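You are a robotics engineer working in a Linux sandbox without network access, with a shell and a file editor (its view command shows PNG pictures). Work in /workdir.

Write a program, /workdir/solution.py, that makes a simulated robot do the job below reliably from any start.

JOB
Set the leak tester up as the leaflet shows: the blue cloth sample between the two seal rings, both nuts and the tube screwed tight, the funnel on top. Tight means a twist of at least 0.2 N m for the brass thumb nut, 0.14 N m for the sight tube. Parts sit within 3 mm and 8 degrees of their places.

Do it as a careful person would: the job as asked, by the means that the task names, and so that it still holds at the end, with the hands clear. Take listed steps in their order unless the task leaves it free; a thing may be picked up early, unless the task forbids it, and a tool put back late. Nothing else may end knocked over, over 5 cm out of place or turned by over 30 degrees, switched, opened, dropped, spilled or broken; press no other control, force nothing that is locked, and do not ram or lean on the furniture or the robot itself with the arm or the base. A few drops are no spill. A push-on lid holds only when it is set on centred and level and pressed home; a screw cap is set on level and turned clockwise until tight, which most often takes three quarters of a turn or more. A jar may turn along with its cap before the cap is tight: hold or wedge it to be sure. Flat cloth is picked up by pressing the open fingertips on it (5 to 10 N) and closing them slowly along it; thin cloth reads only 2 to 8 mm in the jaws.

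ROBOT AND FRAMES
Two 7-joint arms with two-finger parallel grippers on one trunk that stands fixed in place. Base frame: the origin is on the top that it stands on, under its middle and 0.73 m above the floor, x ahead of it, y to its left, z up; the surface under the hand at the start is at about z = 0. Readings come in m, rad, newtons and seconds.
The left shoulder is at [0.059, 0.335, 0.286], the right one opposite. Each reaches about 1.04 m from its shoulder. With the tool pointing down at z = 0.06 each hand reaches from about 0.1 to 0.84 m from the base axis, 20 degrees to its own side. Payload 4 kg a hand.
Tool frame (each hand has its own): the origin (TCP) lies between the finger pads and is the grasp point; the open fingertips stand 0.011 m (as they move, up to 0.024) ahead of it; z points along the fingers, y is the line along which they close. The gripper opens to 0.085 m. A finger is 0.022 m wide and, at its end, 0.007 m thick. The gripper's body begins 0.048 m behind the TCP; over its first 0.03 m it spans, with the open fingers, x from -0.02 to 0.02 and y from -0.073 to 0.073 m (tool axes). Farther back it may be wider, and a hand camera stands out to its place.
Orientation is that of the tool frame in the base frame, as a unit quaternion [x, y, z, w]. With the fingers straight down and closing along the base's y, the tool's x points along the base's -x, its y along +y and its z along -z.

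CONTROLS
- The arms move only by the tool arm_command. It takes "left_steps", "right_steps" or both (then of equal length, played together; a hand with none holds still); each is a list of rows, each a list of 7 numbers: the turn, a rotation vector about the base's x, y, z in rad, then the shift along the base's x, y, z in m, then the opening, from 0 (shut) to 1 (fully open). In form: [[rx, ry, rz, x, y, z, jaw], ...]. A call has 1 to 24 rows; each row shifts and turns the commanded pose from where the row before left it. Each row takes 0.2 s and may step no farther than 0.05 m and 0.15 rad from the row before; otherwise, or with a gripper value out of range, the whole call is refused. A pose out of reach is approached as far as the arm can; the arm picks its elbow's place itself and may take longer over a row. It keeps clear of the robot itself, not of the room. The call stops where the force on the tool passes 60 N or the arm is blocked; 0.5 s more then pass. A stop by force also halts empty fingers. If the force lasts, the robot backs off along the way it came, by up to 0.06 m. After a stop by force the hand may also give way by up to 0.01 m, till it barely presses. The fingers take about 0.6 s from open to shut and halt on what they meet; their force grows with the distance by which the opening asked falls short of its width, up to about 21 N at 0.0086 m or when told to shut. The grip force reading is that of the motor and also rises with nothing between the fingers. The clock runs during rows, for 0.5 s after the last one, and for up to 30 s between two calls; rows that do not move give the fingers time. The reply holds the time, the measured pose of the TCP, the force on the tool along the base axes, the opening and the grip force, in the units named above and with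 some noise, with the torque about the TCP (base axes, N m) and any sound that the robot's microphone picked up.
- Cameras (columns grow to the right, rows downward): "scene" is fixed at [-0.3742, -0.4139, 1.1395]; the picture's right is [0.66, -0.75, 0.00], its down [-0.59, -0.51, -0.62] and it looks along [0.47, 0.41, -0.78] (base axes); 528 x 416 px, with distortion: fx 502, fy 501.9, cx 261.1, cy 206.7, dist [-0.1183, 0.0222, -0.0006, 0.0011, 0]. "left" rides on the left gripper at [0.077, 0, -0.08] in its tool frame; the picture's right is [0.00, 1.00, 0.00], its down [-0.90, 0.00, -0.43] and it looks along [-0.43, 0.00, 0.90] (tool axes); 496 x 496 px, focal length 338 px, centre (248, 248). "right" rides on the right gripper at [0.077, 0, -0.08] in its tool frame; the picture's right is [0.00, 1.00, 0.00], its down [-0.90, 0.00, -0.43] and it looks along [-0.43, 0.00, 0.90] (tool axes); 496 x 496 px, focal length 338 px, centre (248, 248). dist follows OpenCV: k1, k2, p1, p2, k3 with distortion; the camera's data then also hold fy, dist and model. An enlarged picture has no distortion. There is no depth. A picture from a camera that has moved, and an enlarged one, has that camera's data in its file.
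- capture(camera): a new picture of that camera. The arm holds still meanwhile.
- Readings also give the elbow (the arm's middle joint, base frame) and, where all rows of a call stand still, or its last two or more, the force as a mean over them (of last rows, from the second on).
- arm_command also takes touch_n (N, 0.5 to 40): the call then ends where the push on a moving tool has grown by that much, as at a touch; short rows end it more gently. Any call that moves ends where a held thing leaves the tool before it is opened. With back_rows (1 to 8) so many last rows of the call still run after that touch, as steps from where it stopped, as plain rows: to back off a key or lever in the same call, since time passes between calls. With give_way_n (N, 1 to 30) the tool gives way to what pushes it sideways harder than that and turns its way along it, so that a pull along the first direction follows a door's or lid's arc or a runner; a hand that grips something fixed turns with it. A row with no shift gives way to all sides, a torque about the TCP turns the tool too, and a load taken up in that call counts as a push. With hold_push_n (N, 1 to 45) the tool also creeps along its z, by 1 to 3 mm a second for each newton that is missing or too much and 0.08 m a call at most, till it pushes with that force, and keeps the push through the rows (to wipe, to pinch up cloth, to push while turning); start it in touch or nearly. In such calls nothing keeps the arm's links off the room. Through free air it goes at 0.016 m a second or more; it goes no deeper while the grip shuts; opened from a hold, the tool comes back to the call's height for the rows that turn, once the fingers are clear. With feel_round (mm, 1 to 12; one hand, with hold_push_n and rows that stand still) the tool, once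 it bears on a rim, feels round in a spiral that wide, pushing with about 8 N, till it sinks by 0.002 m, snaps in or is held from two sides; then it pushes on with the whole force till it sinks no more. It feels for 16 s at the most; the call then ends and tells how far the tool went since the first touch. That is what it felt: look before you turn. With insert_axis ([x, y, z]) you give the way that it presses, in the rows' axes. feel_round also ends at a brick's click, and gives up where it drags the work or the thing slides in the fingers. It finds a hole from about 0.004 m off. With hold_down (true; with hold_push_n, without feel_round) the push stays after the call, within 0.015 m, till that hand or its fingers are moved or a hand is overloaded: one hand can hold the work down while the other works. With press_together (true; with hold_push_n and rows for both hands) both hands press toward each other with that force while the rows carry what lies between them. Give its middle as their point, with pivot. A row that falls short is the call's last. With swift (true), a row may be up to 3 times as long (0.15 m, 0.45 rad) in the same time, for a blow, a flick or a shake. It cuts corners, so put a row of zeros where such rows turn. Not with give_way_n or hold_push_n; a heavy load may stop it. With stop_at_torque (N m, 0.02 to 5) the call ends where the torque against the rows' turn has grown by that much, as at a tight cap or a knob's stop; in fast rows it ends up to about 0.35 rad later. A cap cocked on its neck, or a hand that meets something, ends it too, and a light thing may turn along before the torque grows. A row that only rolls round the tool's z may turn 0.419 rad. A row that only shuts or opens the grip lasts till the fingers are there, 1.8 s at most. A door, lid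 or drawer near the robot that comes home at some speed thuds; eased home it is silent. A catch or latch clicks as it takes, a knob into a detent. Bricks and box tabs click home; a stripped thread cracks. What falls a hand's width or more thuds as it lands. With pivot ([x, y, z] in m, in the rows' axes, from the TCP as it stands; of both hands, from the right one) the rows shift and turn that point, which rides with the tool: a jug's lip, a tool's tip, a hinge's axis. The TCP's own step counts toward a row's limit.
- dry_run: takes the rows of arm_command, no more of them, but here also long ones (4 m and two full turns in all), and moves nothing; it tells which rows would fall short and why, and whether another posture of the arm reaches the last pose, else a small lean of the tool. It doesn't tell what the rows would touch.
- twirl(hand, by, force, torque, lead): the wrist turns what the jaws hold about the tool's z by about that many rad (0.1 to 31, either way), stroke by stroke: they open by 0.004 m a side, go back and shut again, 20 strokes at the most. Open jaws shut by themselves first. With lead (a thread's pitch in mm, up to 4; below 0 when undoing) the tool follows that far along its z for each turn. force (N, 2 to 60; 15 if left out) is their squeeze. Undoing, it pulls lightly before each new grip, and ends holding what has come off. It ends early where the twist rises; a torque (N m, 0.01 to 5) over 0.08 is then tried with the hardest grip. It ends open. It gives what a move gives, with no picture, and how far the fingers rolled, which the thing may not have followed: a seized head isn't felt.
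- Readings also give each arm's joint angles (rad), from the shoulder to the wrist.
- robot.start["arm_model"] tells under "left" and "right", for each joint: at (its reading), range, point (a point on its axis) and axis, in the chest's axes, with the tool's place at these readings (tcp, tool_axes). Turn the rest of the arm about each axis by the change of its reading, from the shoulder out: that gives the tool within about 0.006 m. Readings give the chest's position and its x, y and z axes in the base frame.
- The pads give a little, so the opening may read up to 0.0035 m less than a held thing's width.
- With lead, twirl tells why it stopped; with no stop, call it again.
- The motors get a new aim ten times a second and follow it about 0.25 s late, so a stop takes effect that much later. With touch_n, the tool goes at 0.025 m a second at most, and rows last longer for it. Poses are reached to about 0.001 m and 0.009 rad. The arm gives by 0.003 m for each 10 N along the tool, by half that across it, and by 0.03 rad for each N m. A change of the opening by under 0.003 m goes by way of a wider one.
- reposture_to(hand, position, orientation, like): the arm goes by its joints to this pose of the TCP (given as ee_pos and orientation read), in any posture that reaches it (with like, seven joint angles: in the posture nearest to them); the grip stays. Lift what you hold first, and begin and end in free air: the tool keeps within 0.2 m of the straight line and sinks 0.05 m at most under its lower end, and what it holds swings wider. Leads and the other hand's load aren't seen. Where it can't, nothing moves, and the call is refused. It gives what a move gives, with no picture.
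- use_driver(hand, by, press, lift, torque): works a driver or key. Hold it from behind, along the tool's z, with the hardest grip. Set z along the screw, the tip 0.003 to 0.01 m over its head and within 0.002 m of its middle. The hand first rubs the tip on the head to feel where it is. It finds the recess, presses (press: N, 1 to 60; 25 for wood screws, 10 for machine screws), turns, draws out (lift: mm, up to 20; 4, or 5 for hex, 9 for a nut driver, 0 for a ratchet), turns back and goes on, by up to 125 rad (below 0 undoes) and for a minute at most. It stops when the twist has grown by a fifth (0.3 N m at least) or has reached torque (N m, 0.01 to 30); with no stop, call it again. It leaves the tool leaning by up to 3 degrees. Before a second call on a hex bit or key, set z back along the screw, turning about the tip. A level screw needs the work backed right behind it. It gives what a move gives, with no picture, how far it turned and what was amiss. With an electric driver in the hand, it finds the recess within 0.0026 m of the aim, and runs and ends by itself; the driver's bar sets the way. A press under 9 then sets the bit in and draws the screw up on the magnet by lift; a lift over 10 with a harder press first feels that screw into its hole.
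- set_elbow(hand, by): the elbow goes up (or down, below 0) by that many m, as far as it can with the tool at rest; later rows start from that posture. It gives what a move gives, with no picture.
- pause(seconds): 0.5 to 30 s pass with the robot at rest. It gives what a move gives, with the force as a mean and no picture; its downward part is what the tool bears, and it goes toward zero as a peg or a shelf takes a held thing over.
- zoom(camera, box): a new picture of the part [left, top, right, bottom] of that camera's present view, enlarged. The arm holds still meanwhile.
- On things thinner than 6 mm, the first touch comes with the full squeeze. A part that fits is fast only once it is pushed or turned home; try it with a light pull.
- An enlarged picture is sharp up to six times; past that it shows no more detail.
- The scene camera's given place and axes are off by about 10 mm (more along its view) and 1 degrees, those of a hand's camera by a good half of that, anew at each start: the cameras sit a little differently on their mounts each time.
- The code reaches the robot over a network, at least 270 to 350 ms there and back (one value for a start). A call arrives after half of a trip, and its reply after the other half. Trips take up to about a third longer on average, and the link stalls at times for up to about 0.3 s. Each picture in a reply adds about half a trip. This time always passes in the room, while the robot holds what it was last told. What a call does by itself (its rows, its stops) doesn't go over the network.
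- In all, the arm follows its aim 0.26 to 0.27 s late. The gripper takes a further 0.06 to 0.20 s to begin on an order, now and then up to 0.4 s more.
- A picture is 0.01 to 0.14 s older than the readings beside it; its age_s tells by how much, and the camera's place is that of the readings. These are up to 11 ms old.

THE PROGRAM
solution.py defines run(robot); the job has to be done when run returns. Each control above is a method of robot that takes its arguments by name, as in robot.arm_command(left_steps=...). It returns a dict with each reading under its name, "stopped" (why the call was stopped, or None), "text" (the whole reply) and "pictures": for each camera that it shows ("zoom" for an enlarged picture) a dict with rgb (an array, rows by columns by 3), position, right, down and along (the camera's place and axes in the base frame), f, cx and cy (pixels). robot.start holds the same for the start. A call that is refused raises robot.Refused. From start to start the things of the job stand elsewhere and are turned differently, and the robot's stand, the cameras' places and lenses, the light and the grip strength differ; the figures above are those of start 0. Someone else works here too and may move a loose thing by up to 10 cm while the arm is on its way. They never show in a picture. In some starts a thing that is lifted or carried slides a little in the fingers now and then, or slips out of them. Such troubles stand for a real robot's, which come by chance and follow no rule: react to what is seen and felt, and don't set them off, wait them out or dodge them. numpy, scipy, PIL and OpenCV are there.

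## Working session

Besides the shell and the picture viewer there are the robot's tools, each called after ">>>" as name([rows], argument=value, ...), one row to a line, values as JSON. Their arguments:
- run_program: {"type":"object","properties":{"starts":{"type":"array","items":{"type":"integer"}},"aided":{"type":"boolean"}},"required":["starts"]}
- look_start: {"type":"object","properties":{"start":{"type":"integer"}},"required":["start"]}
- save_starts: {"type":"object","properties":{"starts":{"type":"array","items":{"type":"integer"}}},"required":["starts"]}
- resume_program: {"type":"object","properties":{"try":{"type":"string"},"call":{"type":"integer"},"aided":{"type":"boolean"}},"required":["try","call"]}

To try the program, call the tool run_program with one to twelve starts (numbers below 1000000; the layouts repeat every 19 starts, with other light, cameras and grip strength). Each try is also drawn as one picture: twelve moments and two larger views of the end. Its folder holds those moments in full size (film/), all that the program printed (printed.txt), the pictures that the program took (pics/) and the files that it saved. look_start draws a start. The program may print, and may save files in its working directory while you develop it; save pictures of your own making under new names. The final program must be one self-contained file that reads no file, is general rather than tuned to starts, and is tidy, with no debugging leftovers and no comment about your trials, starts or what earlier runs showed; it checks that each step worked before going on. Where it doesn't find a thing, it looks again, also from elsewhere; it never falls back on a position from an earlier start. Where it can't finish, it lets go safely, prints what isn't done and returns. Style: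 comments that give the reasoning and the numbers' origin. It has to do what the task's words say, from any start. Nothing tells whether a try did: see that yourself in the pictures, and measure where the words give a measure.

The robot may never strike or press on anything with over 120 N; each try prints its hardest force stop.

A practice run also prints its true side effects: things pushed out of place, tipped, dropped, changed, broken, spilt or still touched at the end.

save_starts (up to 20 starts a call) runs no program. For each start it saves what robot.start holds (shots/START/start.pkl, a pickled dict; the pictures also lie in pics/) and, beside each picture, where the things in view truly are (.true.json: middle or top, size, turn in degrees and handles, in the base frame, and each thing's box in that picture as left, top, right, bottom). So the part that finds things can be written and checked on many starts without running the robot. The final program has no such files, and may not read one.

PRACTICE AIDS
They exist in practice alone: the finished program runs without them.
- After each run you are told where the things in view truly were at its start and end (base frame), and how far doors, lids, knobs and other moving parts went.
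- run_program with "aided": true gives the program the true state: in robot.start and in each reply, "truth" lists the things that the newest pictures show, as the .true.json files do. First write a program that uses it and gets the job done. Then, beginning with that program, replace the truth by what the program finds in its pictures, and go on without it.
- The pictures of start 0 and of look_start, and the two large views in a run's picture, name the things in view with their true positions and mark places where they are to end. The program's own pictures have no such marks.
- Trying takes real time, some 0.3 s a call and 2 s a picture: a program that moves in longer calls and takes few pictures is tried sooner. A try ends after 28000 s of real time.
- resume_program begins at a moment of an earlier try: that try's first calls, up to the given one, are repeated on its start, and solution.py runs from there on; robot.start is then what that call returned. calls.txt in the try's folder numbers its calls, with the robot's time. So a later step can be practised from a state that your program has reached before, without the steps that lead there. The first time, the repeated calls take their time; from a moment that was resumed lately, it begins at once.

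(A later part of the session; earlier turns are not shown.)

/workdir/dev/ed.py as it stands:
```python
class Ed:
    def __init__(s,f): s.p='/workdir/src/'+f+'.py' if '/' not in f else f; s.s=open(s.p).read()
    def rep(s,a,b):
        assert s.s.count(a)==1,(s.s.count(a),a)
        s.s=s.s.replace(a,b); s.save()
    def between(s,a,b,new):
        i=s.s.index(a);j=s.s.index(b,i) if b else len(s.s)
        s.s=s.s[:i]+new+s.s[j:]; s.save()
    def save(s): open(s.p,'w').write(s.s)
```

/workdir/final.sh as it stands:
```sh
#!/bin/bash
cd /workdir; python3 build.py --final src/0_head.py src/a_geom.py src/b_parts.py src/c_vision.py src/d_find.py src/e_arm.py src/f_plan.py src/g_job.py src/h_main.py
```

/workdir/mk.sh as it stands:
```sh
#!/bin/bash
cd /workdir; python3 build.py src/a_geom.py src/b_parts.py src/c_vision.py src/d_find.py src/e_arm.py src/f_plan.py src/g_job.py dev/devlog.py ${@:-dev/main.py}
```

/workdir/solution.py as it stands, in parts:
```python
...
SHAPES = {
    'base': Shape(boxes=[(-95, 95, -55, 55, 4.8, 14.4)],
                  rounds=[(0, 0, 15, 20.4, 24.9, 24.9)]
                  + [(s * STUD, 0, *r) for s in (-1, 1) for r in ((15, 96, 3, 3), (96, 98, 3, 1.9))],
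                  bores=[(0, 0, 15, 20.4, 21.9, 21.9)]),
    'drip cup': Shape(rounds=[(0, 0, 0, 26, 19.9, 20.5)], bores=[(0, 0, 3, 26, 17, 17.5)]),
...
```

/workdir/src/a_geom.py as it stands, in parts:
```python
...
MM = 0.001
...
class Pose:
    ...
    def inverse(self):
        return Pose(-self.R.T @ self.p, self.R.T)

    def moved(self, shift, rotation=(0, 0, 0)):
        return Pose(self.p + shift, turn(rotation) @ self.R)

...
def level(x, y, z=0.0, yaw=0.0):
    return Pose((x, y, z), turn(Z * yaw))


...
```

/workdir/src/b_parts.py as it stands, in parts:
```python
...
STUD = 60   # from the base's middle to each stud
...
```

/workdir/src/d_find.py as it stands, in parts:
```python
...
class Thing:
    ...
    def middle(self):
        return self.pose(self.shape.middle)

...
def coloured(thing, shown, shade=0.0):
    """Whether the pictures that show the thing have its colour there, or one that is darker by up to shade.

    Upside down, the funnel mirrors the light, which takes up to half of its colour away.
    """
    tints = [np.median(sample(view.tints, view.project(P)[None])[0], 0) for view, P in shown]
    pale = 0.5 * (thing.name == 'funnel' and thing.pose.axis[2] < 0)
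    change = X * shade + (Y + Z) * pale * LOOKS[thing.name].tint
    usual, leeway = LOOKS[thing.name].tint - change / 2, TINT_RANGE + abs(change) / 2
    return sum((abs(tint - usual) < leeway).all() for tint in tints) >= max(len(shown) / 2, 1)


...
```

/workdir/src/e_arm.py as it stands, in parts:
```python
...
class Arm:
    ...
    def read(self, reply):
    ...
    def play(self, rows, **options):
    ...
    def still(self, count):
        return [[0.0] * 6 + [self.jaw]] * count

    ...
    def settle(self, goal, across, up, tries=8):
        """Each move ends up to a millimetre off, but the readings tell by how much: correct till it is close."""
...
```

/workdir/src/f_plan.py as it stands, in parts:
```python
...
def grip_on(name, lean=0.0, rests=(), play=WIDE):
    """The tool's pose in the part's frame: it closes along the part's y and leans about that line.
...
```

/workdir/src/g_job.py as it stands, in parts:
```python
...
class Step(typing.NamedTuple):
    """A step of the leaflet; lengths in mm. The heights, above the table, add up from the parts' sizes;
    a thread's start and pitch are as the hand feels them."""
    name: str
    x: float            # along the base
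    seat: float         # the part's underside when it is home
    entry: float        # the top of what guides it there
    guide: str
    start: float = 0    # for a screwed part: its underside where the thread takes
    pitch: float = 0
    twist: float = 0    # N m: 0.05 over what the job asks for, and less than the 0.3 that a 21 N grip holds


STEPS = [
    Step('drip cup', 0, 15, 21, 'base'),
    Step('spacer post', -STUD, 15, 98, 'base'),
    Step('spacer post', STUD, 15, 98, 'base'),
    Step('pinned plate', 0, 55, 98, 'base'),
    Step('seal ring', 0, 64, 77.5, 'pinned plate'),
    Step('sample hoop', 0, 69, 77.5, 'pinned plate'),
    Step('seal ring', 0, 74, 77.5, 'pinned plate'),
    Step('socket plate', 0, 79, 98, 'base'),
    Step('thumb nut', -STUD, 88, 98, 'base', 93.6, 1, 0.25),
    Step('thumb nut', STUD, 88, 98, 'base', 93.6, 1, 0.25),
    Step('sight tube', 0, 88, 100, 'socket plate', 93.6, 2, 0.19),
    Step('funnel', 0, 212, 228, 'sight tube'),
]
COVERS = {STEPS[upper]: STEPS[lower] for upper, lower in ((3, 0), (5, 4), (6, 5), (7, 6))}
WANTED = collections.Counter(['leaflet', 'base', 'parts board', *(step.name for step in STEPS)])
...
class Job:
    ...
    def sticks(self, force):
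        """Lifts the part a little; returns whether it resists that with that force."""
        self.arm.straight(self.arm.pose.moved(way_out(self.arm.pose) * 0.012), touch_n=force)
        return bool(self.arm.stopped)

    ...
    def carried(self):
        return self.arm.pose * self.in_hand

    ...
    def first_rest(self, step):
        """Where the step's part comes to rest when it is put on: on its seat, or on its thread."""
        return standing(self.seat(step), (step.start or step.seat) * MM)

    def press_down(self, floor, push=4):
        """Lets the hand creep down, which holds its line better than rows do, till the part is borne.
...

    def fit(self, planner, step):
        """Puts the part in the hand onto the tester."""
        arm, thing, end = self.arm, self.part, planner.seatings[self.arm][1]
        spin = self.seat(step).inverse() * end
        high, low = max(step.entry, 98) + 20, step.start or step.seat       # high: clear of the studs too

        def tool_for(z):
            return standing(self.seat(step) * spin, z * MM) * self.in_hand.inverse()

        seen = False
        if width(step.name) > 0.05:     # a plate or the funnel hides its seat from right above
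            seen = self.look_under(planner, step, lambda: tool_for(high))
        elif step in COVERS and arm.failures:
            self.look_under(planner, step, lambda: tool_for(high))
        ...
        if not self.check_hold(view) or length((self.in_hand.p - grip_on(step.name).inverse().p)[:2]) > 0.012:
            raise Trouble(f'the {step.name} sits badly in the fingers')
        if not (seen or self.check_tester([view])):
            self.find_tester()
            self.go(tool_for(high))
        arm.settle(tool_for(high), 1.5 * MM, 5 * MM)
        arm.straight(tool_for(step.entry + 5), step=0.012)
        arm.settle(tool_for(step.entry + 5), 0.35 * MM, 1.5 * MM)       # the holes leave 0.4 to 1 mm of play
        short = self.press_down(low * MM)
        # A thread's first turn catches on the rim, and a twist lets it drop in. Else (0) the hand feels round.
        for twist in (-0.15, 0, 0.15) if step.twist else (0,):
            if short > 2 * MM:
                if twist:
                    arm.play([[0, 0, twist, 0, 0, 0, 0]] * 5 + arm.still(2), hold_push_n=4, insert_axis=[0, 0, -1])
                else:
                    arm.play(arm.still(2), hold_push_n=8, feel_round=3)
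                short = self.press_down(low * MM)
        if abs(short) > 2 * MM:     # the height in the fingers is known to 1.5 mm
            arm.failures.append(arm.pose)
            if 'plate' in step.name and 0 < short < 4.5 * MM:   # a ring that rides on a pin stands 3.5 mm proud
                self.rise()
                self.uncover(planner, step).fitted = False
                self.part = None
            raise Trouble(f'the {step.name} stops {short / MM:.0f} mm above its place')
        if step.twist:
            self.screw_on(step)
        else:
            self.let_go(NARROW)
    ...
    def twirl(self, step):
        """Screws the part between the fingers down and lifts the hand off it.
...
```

>>> resume_program(try="027_start156", call=593, aided=true)

```text
start 156: the program ran to its end; ended at 1549 s after 9 calls; force stops 0; side effects: lt tube is still touched; picture: runs/028_start156/film.png
truly, at the start (base frame, m): tester base middle [0.37, 0.226, 0.049], turned 98.0 degrees; drip cup middle [0.399, 0.037, 0.013], turned 137.0 degrees; spacer post middle [0.571, 0.474, 0.02], turned -133.0 degrees; spacer post middle [0.173, 0.269, 0.02], turned 99.0 degrees; pinned plate middle [0.158, 0.437, 0.011], turned 75.0 degrees; seal ring middle [0.332, -0.082, 0.019], turned -92.0 degrees; seal ring middle [0.328, -0.222, 0.019], turned -92.0 degrees; sample hoop middle [0.33, -0.152, 0.019], turned -92.0 degrees; socket plate middle [0.384, 0.482, 0.011], turned 62.0 degrees; funnel middle [0.444, -0.278, 0.019], turned -127.0 degrees; brass thumb nut middle [0.483, 0.166, 0.007], turned -75.0 degrees; brass thumb nut middle [0.479, 0.257, 0.007], turned -105.0 degrees; sight tube middle [0.405, -0.109, 0.078], turned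 -92.0 degrees; parts board middle [0.366, -0.153, 0.014], turned -92.0 degrees; tester leaflet middle [0.62, 0.14, 0.133], turned -92.0 degrees
truly, at the end (base frame, m): tester base middle [0.365, 0.224, 0.049], turned 100.0 degrees; drip cup middle [0.365, 0.223, 0.028], turned 145.0 degrees; spacer post middle [0.375, 0.164, 0.035], turned 176.0 degrees; pinned plate middle [0.366, 0.224, 0.066], turned -80.0 degrees; socket plate middle [0.365, 0.224, 0.089], turned -80.0 degrees; funnel middle [0.444, -0.278, 0.019], turned -127.0 degrees; brass thumb nut middle [0.355, 0.283, 0.095], turned -157.0 degrees; brass thumb nut middle [0.375, 0.165, 0.095], turned -178.0 degrees; sight tube middle [0.365, 0.224, 0.164], turned -36.0 degrees; tester leaflet middle [0.62, 0.14, 0.133], turned -92.0 degrees; parts board middle [0.366, -0.152, 0.014], turned -92.0 degrees
.049], 'yaw': 102.0, 'tilt': 0}
     {'name': 'socket plate', 'centre': [0.368, 0.227, 0.089], 'yaw': -78.0, 'tilt': 0}
     {'name': 'sight tube', 'centre': [0.368, 0.227, 0.164], 'yaw': -76.0, 'tilt': 0}
feel [-1.3 -2.5  0.1] [-0.005  0.014 -0.027] [-7.5  4.7  6.1] 28.9 
     {'name': 'tester base', 'centre': [0.366, 0.224, 0.049], 'yaw': 100.0, 'tilt': 0}
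     {'name': 'socket plate', 'centre': [0.365, 0.224, 0.09], 'yaw': -80.0, 'tilt': 0}
     {'name': 'sight tube', 'centre': [0.366, 0.224, 0.164], 'yaw': -78.0, 'tilt': 1}
clock: 1539.5
left_ee_pos: [0.3668, 0.2241, 0.2252]
left_orientation: [0.961, -0.278, -0.013, 0.0]
left_contact_force: [-7.5, 4.7, 6.1]
left_mean force: [-1.81, 0.18, 7.34]
left_moment: [0.02, -0.11, 0.03]
left_finger_gap: 0.0289
left_finger_force: 35.4
left_joint angles: [-0.012, 0.18, -0.393, 1.962, 0.077, 1.04, 0.148]
left_elbow: [0.1321, 0.3336, 0.7007]
right_ee_pos: [0.2099, -0.5706, 0.2995]
right_orientation: [1.0, 0.001, 0.0, 0.002]
right_contact_force: [0.1, 0.0, -0.7]
right_mean force: [-0.01, 0.01, -0.03]
right_moment: [0.01, 0.0, -0.01]
right_finger_gap: 0.0525
right_finger_force: 0.1
right_joint angles: [-0.771, -0.045, 0.234, 1.93, 0.014, 1.255, 1.002]
right_elbow: [0.0449, -0.3243, 0.7074]
left joints allow a turn about the tool's z of: [4.189, -3.316]
the left tool went since the first touch: [-0.0013, -0.0024, 0.0002]
chest position: [-0.0, 0.0, 0.2861]
chest axes: [[1.0,
press [-1.6 -2.6  0. ] [-0.005  0.014 -0.044] [-5.9  3.8  3.3] 28.9 
twist [-2.  -2.4  0.3] [-0.004  0.01   0.701] [-5.7  2.5  3.2] 28.9 
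     {'name': 'tester base', 'centre': [0.365, 0.224, 0.049], 'yaw': 100.0, 'tilt': 0}
     {'name': 'socket plate', 'centre': [0.365, 0.224, 0.089], 'yaw': -80.0, 'tilt': 0}
     {'name': 'sight tube', 'centre': [0.365, 0.224, 0.164], 'yaw': -36.0, 'tilt': 0}
press [-2.  -2.4  0.3] [-0.004  0.012  0.701] [-6.3  4.   2.4] 28.9 
STOP stopped in row 1 (left hand): the force on the tool changed by as much as was asked; the commanded p | pull [-2.9 -2.5  0. ] [-0.004  0.012  0.701] [-2.9  0.2 -1.8] 28.9 stopped in row 1 (left hand): the force on the tool changed by as much as was asked; the commanded pose now lies on the row's line, as far along as the tool got
     {'name': 'tester base', 'centre': [0.365, 0.224, 0.049], 'yaw': 100.0, 'tilt': 0}
     {'name': 'socket plate', 'centre': [0.365, 0.224, 0.089], 'yaw': -80.0, 'tilt': 0}
     {'name': 'sight tube', 'centre': [0.365, 0.224, 0.164], 'yaw': -36.0, 'tilt': 0}
```

```bash
cd /workdir && head -8 runs/028_start156/printed.txt; sed -n 66,82p src/b_parts.py; grep -n "def grip_on" -A12 src/*.py; cat dev/q17.py; ls runs/027_start156/pics | wc -l
```

```text
left [0.3681 0.2266 0.2251] [-0.01138071  0.01142673 -0.99986995]
start [0. 0. 0.] [0. 0. 0.] [-2.3 -0.8  2.7] 28.9 
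     {'name': 'tester base', 'centre': [0.368, 0.226, 0.049], 'yaw': 102.0, 'tilt': 0}
     {'name': 'socket plate', 'centre': [0.368, 0.227, 0.089], 'yaw': -78.0, 'tilt': 0}
     {'name': 'sight tube', 'centre': [0.368, 0.227, 0.164], 'yaw': -76.0, 'tilt': 0}
feel [-1.3 -2.5  0.1] [-0.005  0.014 -0.027] [-7.5  4.7  6.1] 28.9 
     {'name': 'tester base', 'centre': [0.366, 0.224, 0.049], 'yaw': 100.0, 'tilt': 0}
     {'name': 'socket plate', 'centre': [0.365, 0.224, 0.09], 'yaw': -80.0, 'tilt': 0}
# The heights of the level tops on which another thing can lie.
TOPS = {'parts board': (8, 12, 16), 'base': (15,), 'pinned plate': (9,), 'socket plate': (9,)}
# Per part (mm): its width between the pads, the heights between which it is that wide, and the height of the
# fingertips. They stay above its underside, so that the part and not the fingers meets its seat.
GRIPS = {
    'drip cup': (40.8, 0, 26, 12), 'spacer post': (18, 0, 40, 22), 'pinned plate': (56, 0, 9, 1.5),
    'socket plate': (56, 0, 9, 1.5), 'seal ring': (44, 0, 5, 0.5), 'sample hoop': (44, 0, 5, 0.5),
    'thumb nut': (26.6, 4, 14, 4.5), 'sight tube': (30, 0, 140, 105), 'funnel': (56, 34, 44, 33),
}
SHEET = turn(X * math.radians(60))      # the leaflet leans back by 30 degrees
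LEAFLET_DEPTH = 0.195                   # from its front edge to its prop's foot; the wall is behind that


def fingertip(gap):
    """How far the fingertips stand ahead of the TCP at an opening (felt on the table)."""
    return float(np.interp(gap, (0, 0.025, 0.0424, 0.059, 0.072, 0.0853), (24, 23.8, 22.3, 19.1, 15.7, 11))) * MM

src/f_plan.py:37:def grip_on(name, lean=0.0, rests=(), play=WIDE):
src/f_plan.py-38-    """The tool's pose in the part's frame: it closes along the part's y and leans about that line.
src/f_plan.py-39-
src/f_plan.py-40-    It is drawn back till the fingertips clear the floor when the part rests in each of those poses.
src/f_plan.py-41-    None if that leaves under 3 mm of the part's axis between the pads.
src/f_plan.py-42-    """
src/f_plan.py-43-    size, low, high, tips = np.array(GRIPS[name]) * MM
src/f_plan.py-44-    R, end = tool_axes(0.0, lean), fingertip(size)
src/f_plan.py-45-    grip = Pose(Z * (tips + PAD) + R[:, 2] * (PAD - end), R)
src/f_plan.py-46-    if not rests:
src/f_plan.py-47-        return grip
src/f_plan.py-48-    corners = [(x, side * y / 2, fingertip(gap)) for x in (-PAD, PAD) for side in (-1, 1)
src/f_plan.py-49-               for gap, y in ((size, size), (size + play, size + play + 14 * MM))]
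exec(open('/workdir/dev/ld.py').read())
def listing(run,t0,t1):
    V=load_pics('runs/'+run)[2:]
    C=[l.split() for l in open(f'runs/{run}/calls.txt') if l.split()[-1] in('zoom','capture')]
    assert len(V)==len(C),(len(V),len(C))
    out=[]
    for v,c in zip(V,C):
        v.t=float(c[1])
        if t0<v.t<t1: print(v.name,c[0],c[1],(v.tool.p*1e3).round(1),'yaw %.2f'%v.tool.yaw);out.append(v)
    return out
if __name__=='__main__':
    a=listing('027_start156',1409,1760);save([cv2.resize(v.rgb,None,fx=.75,fy=.75,interpolation=cv2.INTER_AREA) for v in a[:15]],'a156',5)
    a=listing('027_start145',280,520);save([cv2.resize(v.rgb,None,fx=.75,fy=.75,interpolation=cv2.INTER_AREA) for v in a[:15]],'a145',5)
370
```

```bash
cd /workdir && cp old/final_027.py solution.py; grep -aoh "tester \[[^|]*0\.[0-4][0-9]* | [^|]*|[^|]*|" runs/0[12]*/printed.txt | cut -c1-170 | tail -30
```

```text
tester [-0.7 -0.8] 0.004 0.47 | tester [-0.6  0.6] -0.006 0.65 | press 93.8 [-4.9  1.   3.6] |
tester [ 0.5 -0.2] 0.006 0.43 | DRY right right hand would fall short: row 12 (row 12: joint 6, 7 at its end (1 is at the shoulder); short by 0.006 m and 0.105 rad; anoth
tester [ 0.6 -0.1] 0.007 0.48 | press 99.8 [-0.2 -0.7  4.4] | press 99.7 [ 0.2 -0.5  3.4] |
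tester [-0.2  0.8] -0.002 0.34 | tester [-0.   0.1] 0.003 0.3 | press 51.8 [ 0.5 -0.4 -0.3] |
tester [-0.5  0.4] -0.001 0.4 | tester [-0.4 -0. ] -0.001 0.41 | press 65.5 [-1.4 -1.5  4. ] |
tester [-0.4  0.2] 0.002 0.42 | STRANDED 0.21 (array([100., -18.,  36.]), array([0.96, 0.26, 0.04])) | examined [0.664 0.122 0.074] [0.664 0.122 0.074] [ 0.01 -0.81  0.58
tester [-0.5  0.2] 0.001 0.36 | tester [-0.2 -0.2] 0.001 0.44 | press 64.5 [-0.6 -0.9  2.4] |
tester [-0.1  0.2] 0.000 0.38 | STRANDED 0.29 (array([-5., 57., 32.]), array([ 0.61, -0.3 ,  0.73])) | unwind [-0.  -0.2 -0.9  2.  -0.2  1.   0.3] [ 1.  -0.1 -0.1  2.  -0
tester [2.1 5.3] 0.001 0.29 | tester [-0.1 -0.4] 0.001 0.44 | press 57.3 [-0.3  0.1 -0.1] |
tester [-0.8  0.2] 0.001 0.35 | tester [-0.3 -0.1] 0.000 0.45 | STOP stopped in row 23 (right hand): the held thing left the tool; the commanded pose is now the measured 
tester [-0.7  0.3] 0.004 0.35 | tester [-0.   0.1] 0.001 0.46 | press 58.7 [ 0.1 -0.1  0.1] |
tester [-2. -0.] 0.002 0.35 | tester [-0.   0.3] 0.001 0.43 | press 57.7 [-0.5  0.6  0.7] |
tester [2.3 5.1] -0.002 0.27 | tester [-0.2  0.2] 0.001 0.46 | press 57.5 [0.1 0.5 0.9] |
tester [-0.3 -0.1] 0.000 0.4 | tester [-0.2 -0.1] 0.004 0.44 | press 56.2 [0.5 0.3 0.7] |
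tester [-0.   0.3] 0.003 0.36 | tester [0.3 0. ] 0.001 0.47 | press 57.9 [-0.5 -0.1 -0.3] |
tester [-0.1  0. ] 0.000 0.4 | tester [-0.  0.] 0.001 0.45 | press 58.2 [-0.1  0.1 -0.3] |
```

```bash
cd /workdir && cat > /tmp/e.py <<'E'
exec(open('dev/ed.py').read())
e=Ed('g_job')
e.rep("""    guide: str
    start: float = 0 ""","""    guide: str
    slack: float        # how far off it may seem there: at most half the way to a ledge on which it could catch
    start: float = 0 """)
e.between("STEPS = [","COVERS =","""STEPS = [
    Step('drip cup', 0, 15, 21, 'base', 3),
    Step('spacer post', -STUD, 15, 98, 'base', 7),
    Step('spacer post', STUD, 15, 98, 'base', 7),
    Step('pinned plate', 0, 55, 98, 'base', 3),
    Step('seal ring', 0, 64, 77.5, 'pinned plate', 2),
    Step('sample hoop', 0, 69, 77.5, 'pinned plate', 2),
    Step('seal ring', 0, 74, 77.5, 'pinned plate', 2),
    Step('socket plate', 0, 79, 98, 'base', 2),
    Step('thumb nut', -STUD, 88, 98, 'base', 2, 93.6, 1, 0.25),
    Step('thumb nut', STUD, 88, 98, 'base', 2, 93.6, 1, 0.25),
    Step('sight tube', 0, 88, 100, 'socket plate', 2, 93.6, 2, 0.19),
    Step('funnel', 0, 212, 228, 'sight tube', 5),
]
""")
e.rep("""        high, low = max(step.entry, 98) + 20, step.start or step.seat       # high: clear of the studs too
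""","""        high = max(step.entry, 98) + 20     # clear of the studs too
""")
e.between("        short = self.press_down(low * MM)\n        # A thread's","            arm.failures.append(arm.pose)\n            if 'plate'","""        short = self.lower(step)
        if short > step.slack * MM:
            arm.play(arm.still(2), hold_push_n=8, feel_round=3)
            short = self.lower(step)
        if abs(short) > step.slack * MM:
""")
e.rep("""    def fit(self, planner, step):
""",'''    def lower(self, step):
        """Lowers the part onto its seat or its thread; returns how far above that it stops.

        A thread's first turn catches on the rim, and a twist lets it drop in. A part that has slid a little
        in the fingers only seems to stand high: if the twist has made it fast, it is on its thread.
        """
        arm, start, floor = self.arm, self.arm.pose, self.first_rest(step).p[2]
        short = self.press_down(floor)
        if step.twist and abs(short) > step.slack * MM:
            arm.play([[0, 0, -0.15, 0, 0, 0, 0]] * 5 + arm.still(2), hold_push_n=4, insert_axis=[0, 0, -1])
            short = self.press_down(floor)
            if abs(short) > step.slack * MM:
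                if self.sticks(10):     # the 4 N of the push, and more than friction holds
                    self.press_down(floor)
                    return 0.0
                arm.settle(start.moved(Z * (arm.pose.p - start.p)[2]), 0.35 * MM, 1.5 * MM)
                short = self.press_down(floor)
        return short

    def fit(self, planner, step):
''')
e=Ed('d_find')
e.rep("""    Upside down, the funnel mirrors the light, which takes up to half of its colour away.
    \"\"\"
""","""    Upside down, the funnel mirrors the light, which takes up to half of its colour away. A steel post that
    stands higher than on the table may mirror the dark base.
    \"\"\"
    if thing.name == 'spacer post' and thing.middle[2] > 0.03:
        shade = 1.0
""")
E
python3 /tmp/e.py && cat > dev/m_t1.py <<'E'

NOTES=[]
def run(robot):
    np.set_printoptions(suppress=True,linewidth=200,legacy='1.25')
    job=Job(robot)
    arm=job.arm=min(job.arms,key=lambda a:abs(a.gap-.03));arm.jaw=0
    step=STEPS[10]
    base=Thing('base',level(.368,.2265,0,math.radians(102)));plate=Thing('socket plate',level(.368,.2265,.079,math.radians(102)));plate.fitted=True
    job.in_hand=grip_on(step.name).inverse();job.part=Thing(step.name,job.carried())
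    job.bench.things+=[base,plate,job.part]
    print('lower',job.lower(step))
    arm.read(robot.twirl(hand=arm.side,by=4,force=60,torque=.19,lead=2));print(arm.stopped,arm.pose.p)
E
./mk.sh dev/m_t1.py
```

```text
(no output)
```

```bash
cd /workdir && nproc; uptime; ls -la --time-style=full-iso runs/028_start156 runs/027_start14[56]/printed.txt runs/027_start15[0-6]/printed.txt; for i in 145 146 147 148 149 150 151 152 153 154 155 156; do tail -1 runs/027_start$i/calls.txt; done
```

```text
2
 16:09:41 up  4:08,  0 users,  load average: 0.01, 0.00, 0.00
-rw-r--r-- 1 agent agent  636 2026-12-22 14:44:15.745595403 +0000 runs/027_start145/printed.txt
-rw-r--r-- 1 agent agent   92 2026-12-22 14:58:13.605630742 +0000 runs/027_start146/printed.txt
-rw-r--r-- 1 agent agent   96 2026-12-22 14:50:54.049612203 +0000 runs/027_start150/printed.txt
-rw-r--r-- 1 agent agent   27 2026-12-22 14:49:03.081607522 +0000 runs/027_start151/printed.txt
-rw-r--r-- 1 agent agent   27 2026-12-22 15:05:10.917648344 +0000 runs/027_start152/printed.txt
-rw-r--r-- 1 agent agent   27 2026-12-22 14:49:24.297608417 +0000 runs/027_start153/printed.txt
-rw-r--r-- 1 agent agent  136 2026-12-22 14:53:36.605619059 +0000 runs/027_start154/printed.txt
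-rw-r--r-- 1 agent agent   96 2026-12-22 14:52:22.445615931 +0000 runs/027_start155/printed.txt
-rw-r--r-- 1 agent agent 1388 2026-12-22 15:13:20.732125387 +0000 runs/027_start156/printed.txt

runs/028_start156:
total 1296
drwxr-xr-x   4 agent agent    4096 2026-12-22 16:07:14.653805405 +0000 .
drwxr-xr-x 124 agent agent    4096 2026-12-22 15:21:40.369690077 +0000 ..
-rw-r--r--   1 agent agent   13382 1970-01-01 00:00:00.000000000 +0000 calls.txt
drwxr-xr-x   2 agent agent    4096 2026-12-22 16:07:14.645805405 +0000 film
-rw-r--r--   1 agent agent 1178571 1970-01-01 00:00:00.000000000 +0000 film.png
drwxr-xr-x   2 agent agent    4096 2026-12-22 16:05:44.983022149 +0000 pics
-rw-r--r--   1 agent agent    2672 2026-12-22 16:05:44.989801623 +0000 printed.txt
-rw-r--r--   1 agent agent  109753 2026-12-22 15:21:40.374088618 +0000 solution.py
799 1684.8 s arm_command
734 1827.3 s arm_command
514 1437.9 s arm_command
719 1818.7 s arm_command
563 1497.4 s arm_command
587 1504.4 s arm_command
489 1368.1 s arm_command
649 1900.4 s arm_command
494 1412.2 s arm_command
637 1631.2 s arm_command
611 1587.0 s arm_command
1086 2468.3 s arm_command
```

>>> resume_program(try="027_start156", call=593, aided=true)

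```text
start 156: the program ran to its end; ended at 1554 s after 6 calls; force stops 0; side effects: none; picture: runs/029_start156/film.png
truly, at the start (base frame, m): tester base middle [0.37, 0.226, 0.049], turned 98.0 degrees; drip cup middle [0.399, 0.037, 0.013], turned 137.0 degrees; spacer post middle [0.571, 0.474, 0.02], turned -133.0 degrees; spacer post middle [0.173, 0.269, 0.02], turned 99.0 degrees; pinned plate middle [0.158, 0.437, 0.011], turned 75.0 degrees; seal ring middle [0.332, -0.082, 0.019], turned -92.0 degrees; seal ring middle [0.328, -0.222, 0.019], turned -92.0 degrees; sample hoop middle [0.33, -0.152, 0.019], turned -92.0 degrees; socket plate middle [0.384, 0.482, 0.011], turned 62.0 degrees; funnel middle [0.444, -0.278, 0.019], turned -127.0 degrees; brass thumb nut middle [0.483, 0.166, 0.007], turned -75.0 degrees; brass thumb nut middle [0.479, 0.257, 0.007], turned -105.0 degrees; sight tube middle [0.405, -0.109, 0.078], turned -92.0 degrees; parts board middle [0.366, -0.153, 0.014], turned -92.0 degrees; tester leaflet middle [0.62, 0.14, 0.133], turned -92.0 degrees
truly, at the end (base frame, m): tester base middle [0.368, 0.227, 0.049], turned 102.0 degrees; pinned plate middle [0.368, 0.227, 0.066], turned -78.0 degrees; sample hoop middle [0.368, 0.227, 0.071], turned -50.0 degrees; socket plate middle [0.367, 0.227, 0.089], turned -78.0 degrees; funnel middle [0.444, -0.278, 0.019], turned -127.0 degrees; brass thumb nut middle [0.355, 0.285, 0.095], turned -154.0 degrees; brass thumb nut middle [0.38, 0.168, 0.095], turned -176.0 degrees; sight tube middle [0.367, 0.227, 0.162], turned 12.0 degrees; tester leaflet middle [0.62, 0.14, 0.133], turned -92.0 degrees; parts board middle [0.366, -0.152, 0.014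], turned -92.0 degrees
press 96.7 [-2.8 -0.9  2.8] | press 96.4 [-3.3 -1.4  4. ] | STOP stopped in row 1 (left hand): the force on the tool changed by as much as was asked; the commanded p | press 96.3 [-4.5 -0.4  2.4] | lower 0.0
None [0.3669 0.2274 0.2241]
```

```bash
cd /workdir; ./final.sh; awk 'length>120' solution.py; grep -nE 'TAG|BENCHES|dev\(|NOTES|DEV' solution.py; diff old/final_027.py solution.py; python3 -c "import solution"; python3 -m pyflakes solution.py 2>&1 | head
```

```text
719c719,720
<     Upside down, the funnel mirrors the light, which takes up to half of its colour away.
---
>     Upside down, the funnel mirrors the light, which takes up to half of its colour away. A steel post that
>     stands higher than on the table may mirror the dark base.
720a722,723
>     if thing.name == 'spacer post' and thing.middle[2] > 0.03:
>         shade = 1.0
1332a1336
>     slack: float        # how far off it may seem there: at most half the way to a ledge on which it could catch
1339,1350c1343,1354
<     Step('drip cup', 0, 15, 21, 'base'),
<     Step('spacer post', -STUD, 15, 98, 'base'),
<     Step('spacer post', STUD, 15, 98, 'base'),
<     Step('pinned plate', 0, 55, 98, 'base'),
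<     Step('seal ring', 0, 64, 77.5, 'pinned plate'),
<     Step('sample hoop', 0, 69, 77.5, 'pinned plate'),
<     Step('seal ring', 0, 74, 77.5, 'pinned plate'),
<     Step('socket plate', 0, 79, 98, 'base'),
<     Step('thumb nut', -STUD, 88, 98, 'base', 93.6, 1, 0.25),
<     Step('thumb nut', STUD, 88, 98, 'base', 93.6, 1, 0.25),
<     Step('sight tube', 0, 88, 100, 'socket plate', 93.6, 2, 0.19),
<     Step('funnel', 0, 212, 228, 'sight tube'),
---
>     Step('drip cup', 0, 15, 21, 'base', 3),
>     Step('spacer post', -STUD, 15, 98, 'base', 7),
>     Step('spacer post', STUD, 15, 98, 'base', 7),
>     Step('pinned plate', 0, 55, 98, 'base', 3),
>     Step('seal ring', 0, 64, 77.5, 'pinned plate', 2),
>     Step('sample hoop', 0, 69, 77.5, 'pinned plate', 2),
>     Step('seal ring', 0, 74, 77.5, 'pinned plate', 2),
>     Step('socket plate', 0, 79, 98, 'base', 2),
>     Step('thumb nut', -STUD, 88, 98, 'base', 2, 93.6, 1, 0.25),
>     Step('thumb nut', STUD, 88, 98, 'base', 2, 93.6, 1, 0.25),
>     Step('sight tube', 0, 88, 100, 'socket plate', 2, 93.6, 2, 0.19),
>     Step('funnel', 0, 212, 228, 'sight tube', 5),
1804a1809,1827
>     def lower(self, step):
>         """Lowers the part onto its seat or its thread; returns how far above that it stops.
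> 
>         A thread's first turn catches on the rim, and a twist lets it drop in. A part that has slid a little
>         in the fingers only seems to stand high: if the twist has made it fast, it is on its thread.
>         """
>         arm, start, floor = self.arm, self.arm.pose, self.first_rest(step).p[2]
>         short = self.press_down(floor)
>         if step.twist and abs(short) > step.slack * MM:
>             arm.play([[0, 0, -0.15, 0, 0, 0, 0]] * 5 + arm.still(2), hold_push_n=4, insert_axis=[0, 0, -1])
>             short = self.press_down(floor)
>             if abs(short) > step.slack * MM:
>                 if self.sticks(10):     # the 4 N of the push, and more than friction holds
>                     self.press_down(floor)
>                     return 0.0
>                 arm.settle(start.moved(Z * (arm.pose.p - start.p)[2]), 0.35 * MM, 1.5 * MM)
>                 short = self.press_down(floor)
>         return short
> 
1809c1832
<         high, low = max(step.entry, 98) + 20, step.start or step.seat       # high: clear of the studs too
---
>         high = max(step.entry, 98) + 20     # clear of the studs too
1829,1838c1852,1856
<         short = self.press_down(low * MM)
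<         # A thread's first turn catches on the rim, and a twist lets it drop in. Else (0) the hand feels round.
<         for twist in (-0.15, 0, 0.15) if step.twist else (0,):
<             if short > 2 * MM:
<                 if twist:
<                     arm.play([[0, 0, twist, 0, 0, 0, 0]] * 5 + arm.still(2), hold_push_n=4, insert_axis=[0, 0, -1])
<                 else:
<                     arm.play(arm.still(2), hold_push_n=8, feel_round=3)
<                 short = self.press_down(low * MM)
<         if abs(short) > 2 * MM:     # the height in the fingers is known to 1.5 mm
---
>         short = self.lower(step)
>         if short > step.slack * MM:
>             arm.play(arm.still(2), hold_push_n=8, feel_round=3)
>             short = self.lower(step)
>         if abs(short) > step.slack * MM:
python3.13: No module named pyflakes
```

```bash
cd /workdir && sed -i "s/thing.name == 'spacer post' and thing.middle\[2\] > 0.03:/thing.name == 'spacer post' and thing.middle[2] > thing.shape.middle[2] + 2 * MM:/" src/d_find.py && ./final.sh && python3 -c "
import solution as s; print(s.SHAPES['spacer post'].middle)" && awk 'length>120' solution.py; grep -n "thing.shape.middle\[2\] + 2" solution.py; cp solution.py old/final_030.py; cp -r src old/src_030
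```

```text
[0.     0.     0.0199]
722:    if thing.name == 'spacer post' and thing.middle[2] > thing.shape.middle[2] + 2 * MM:
```

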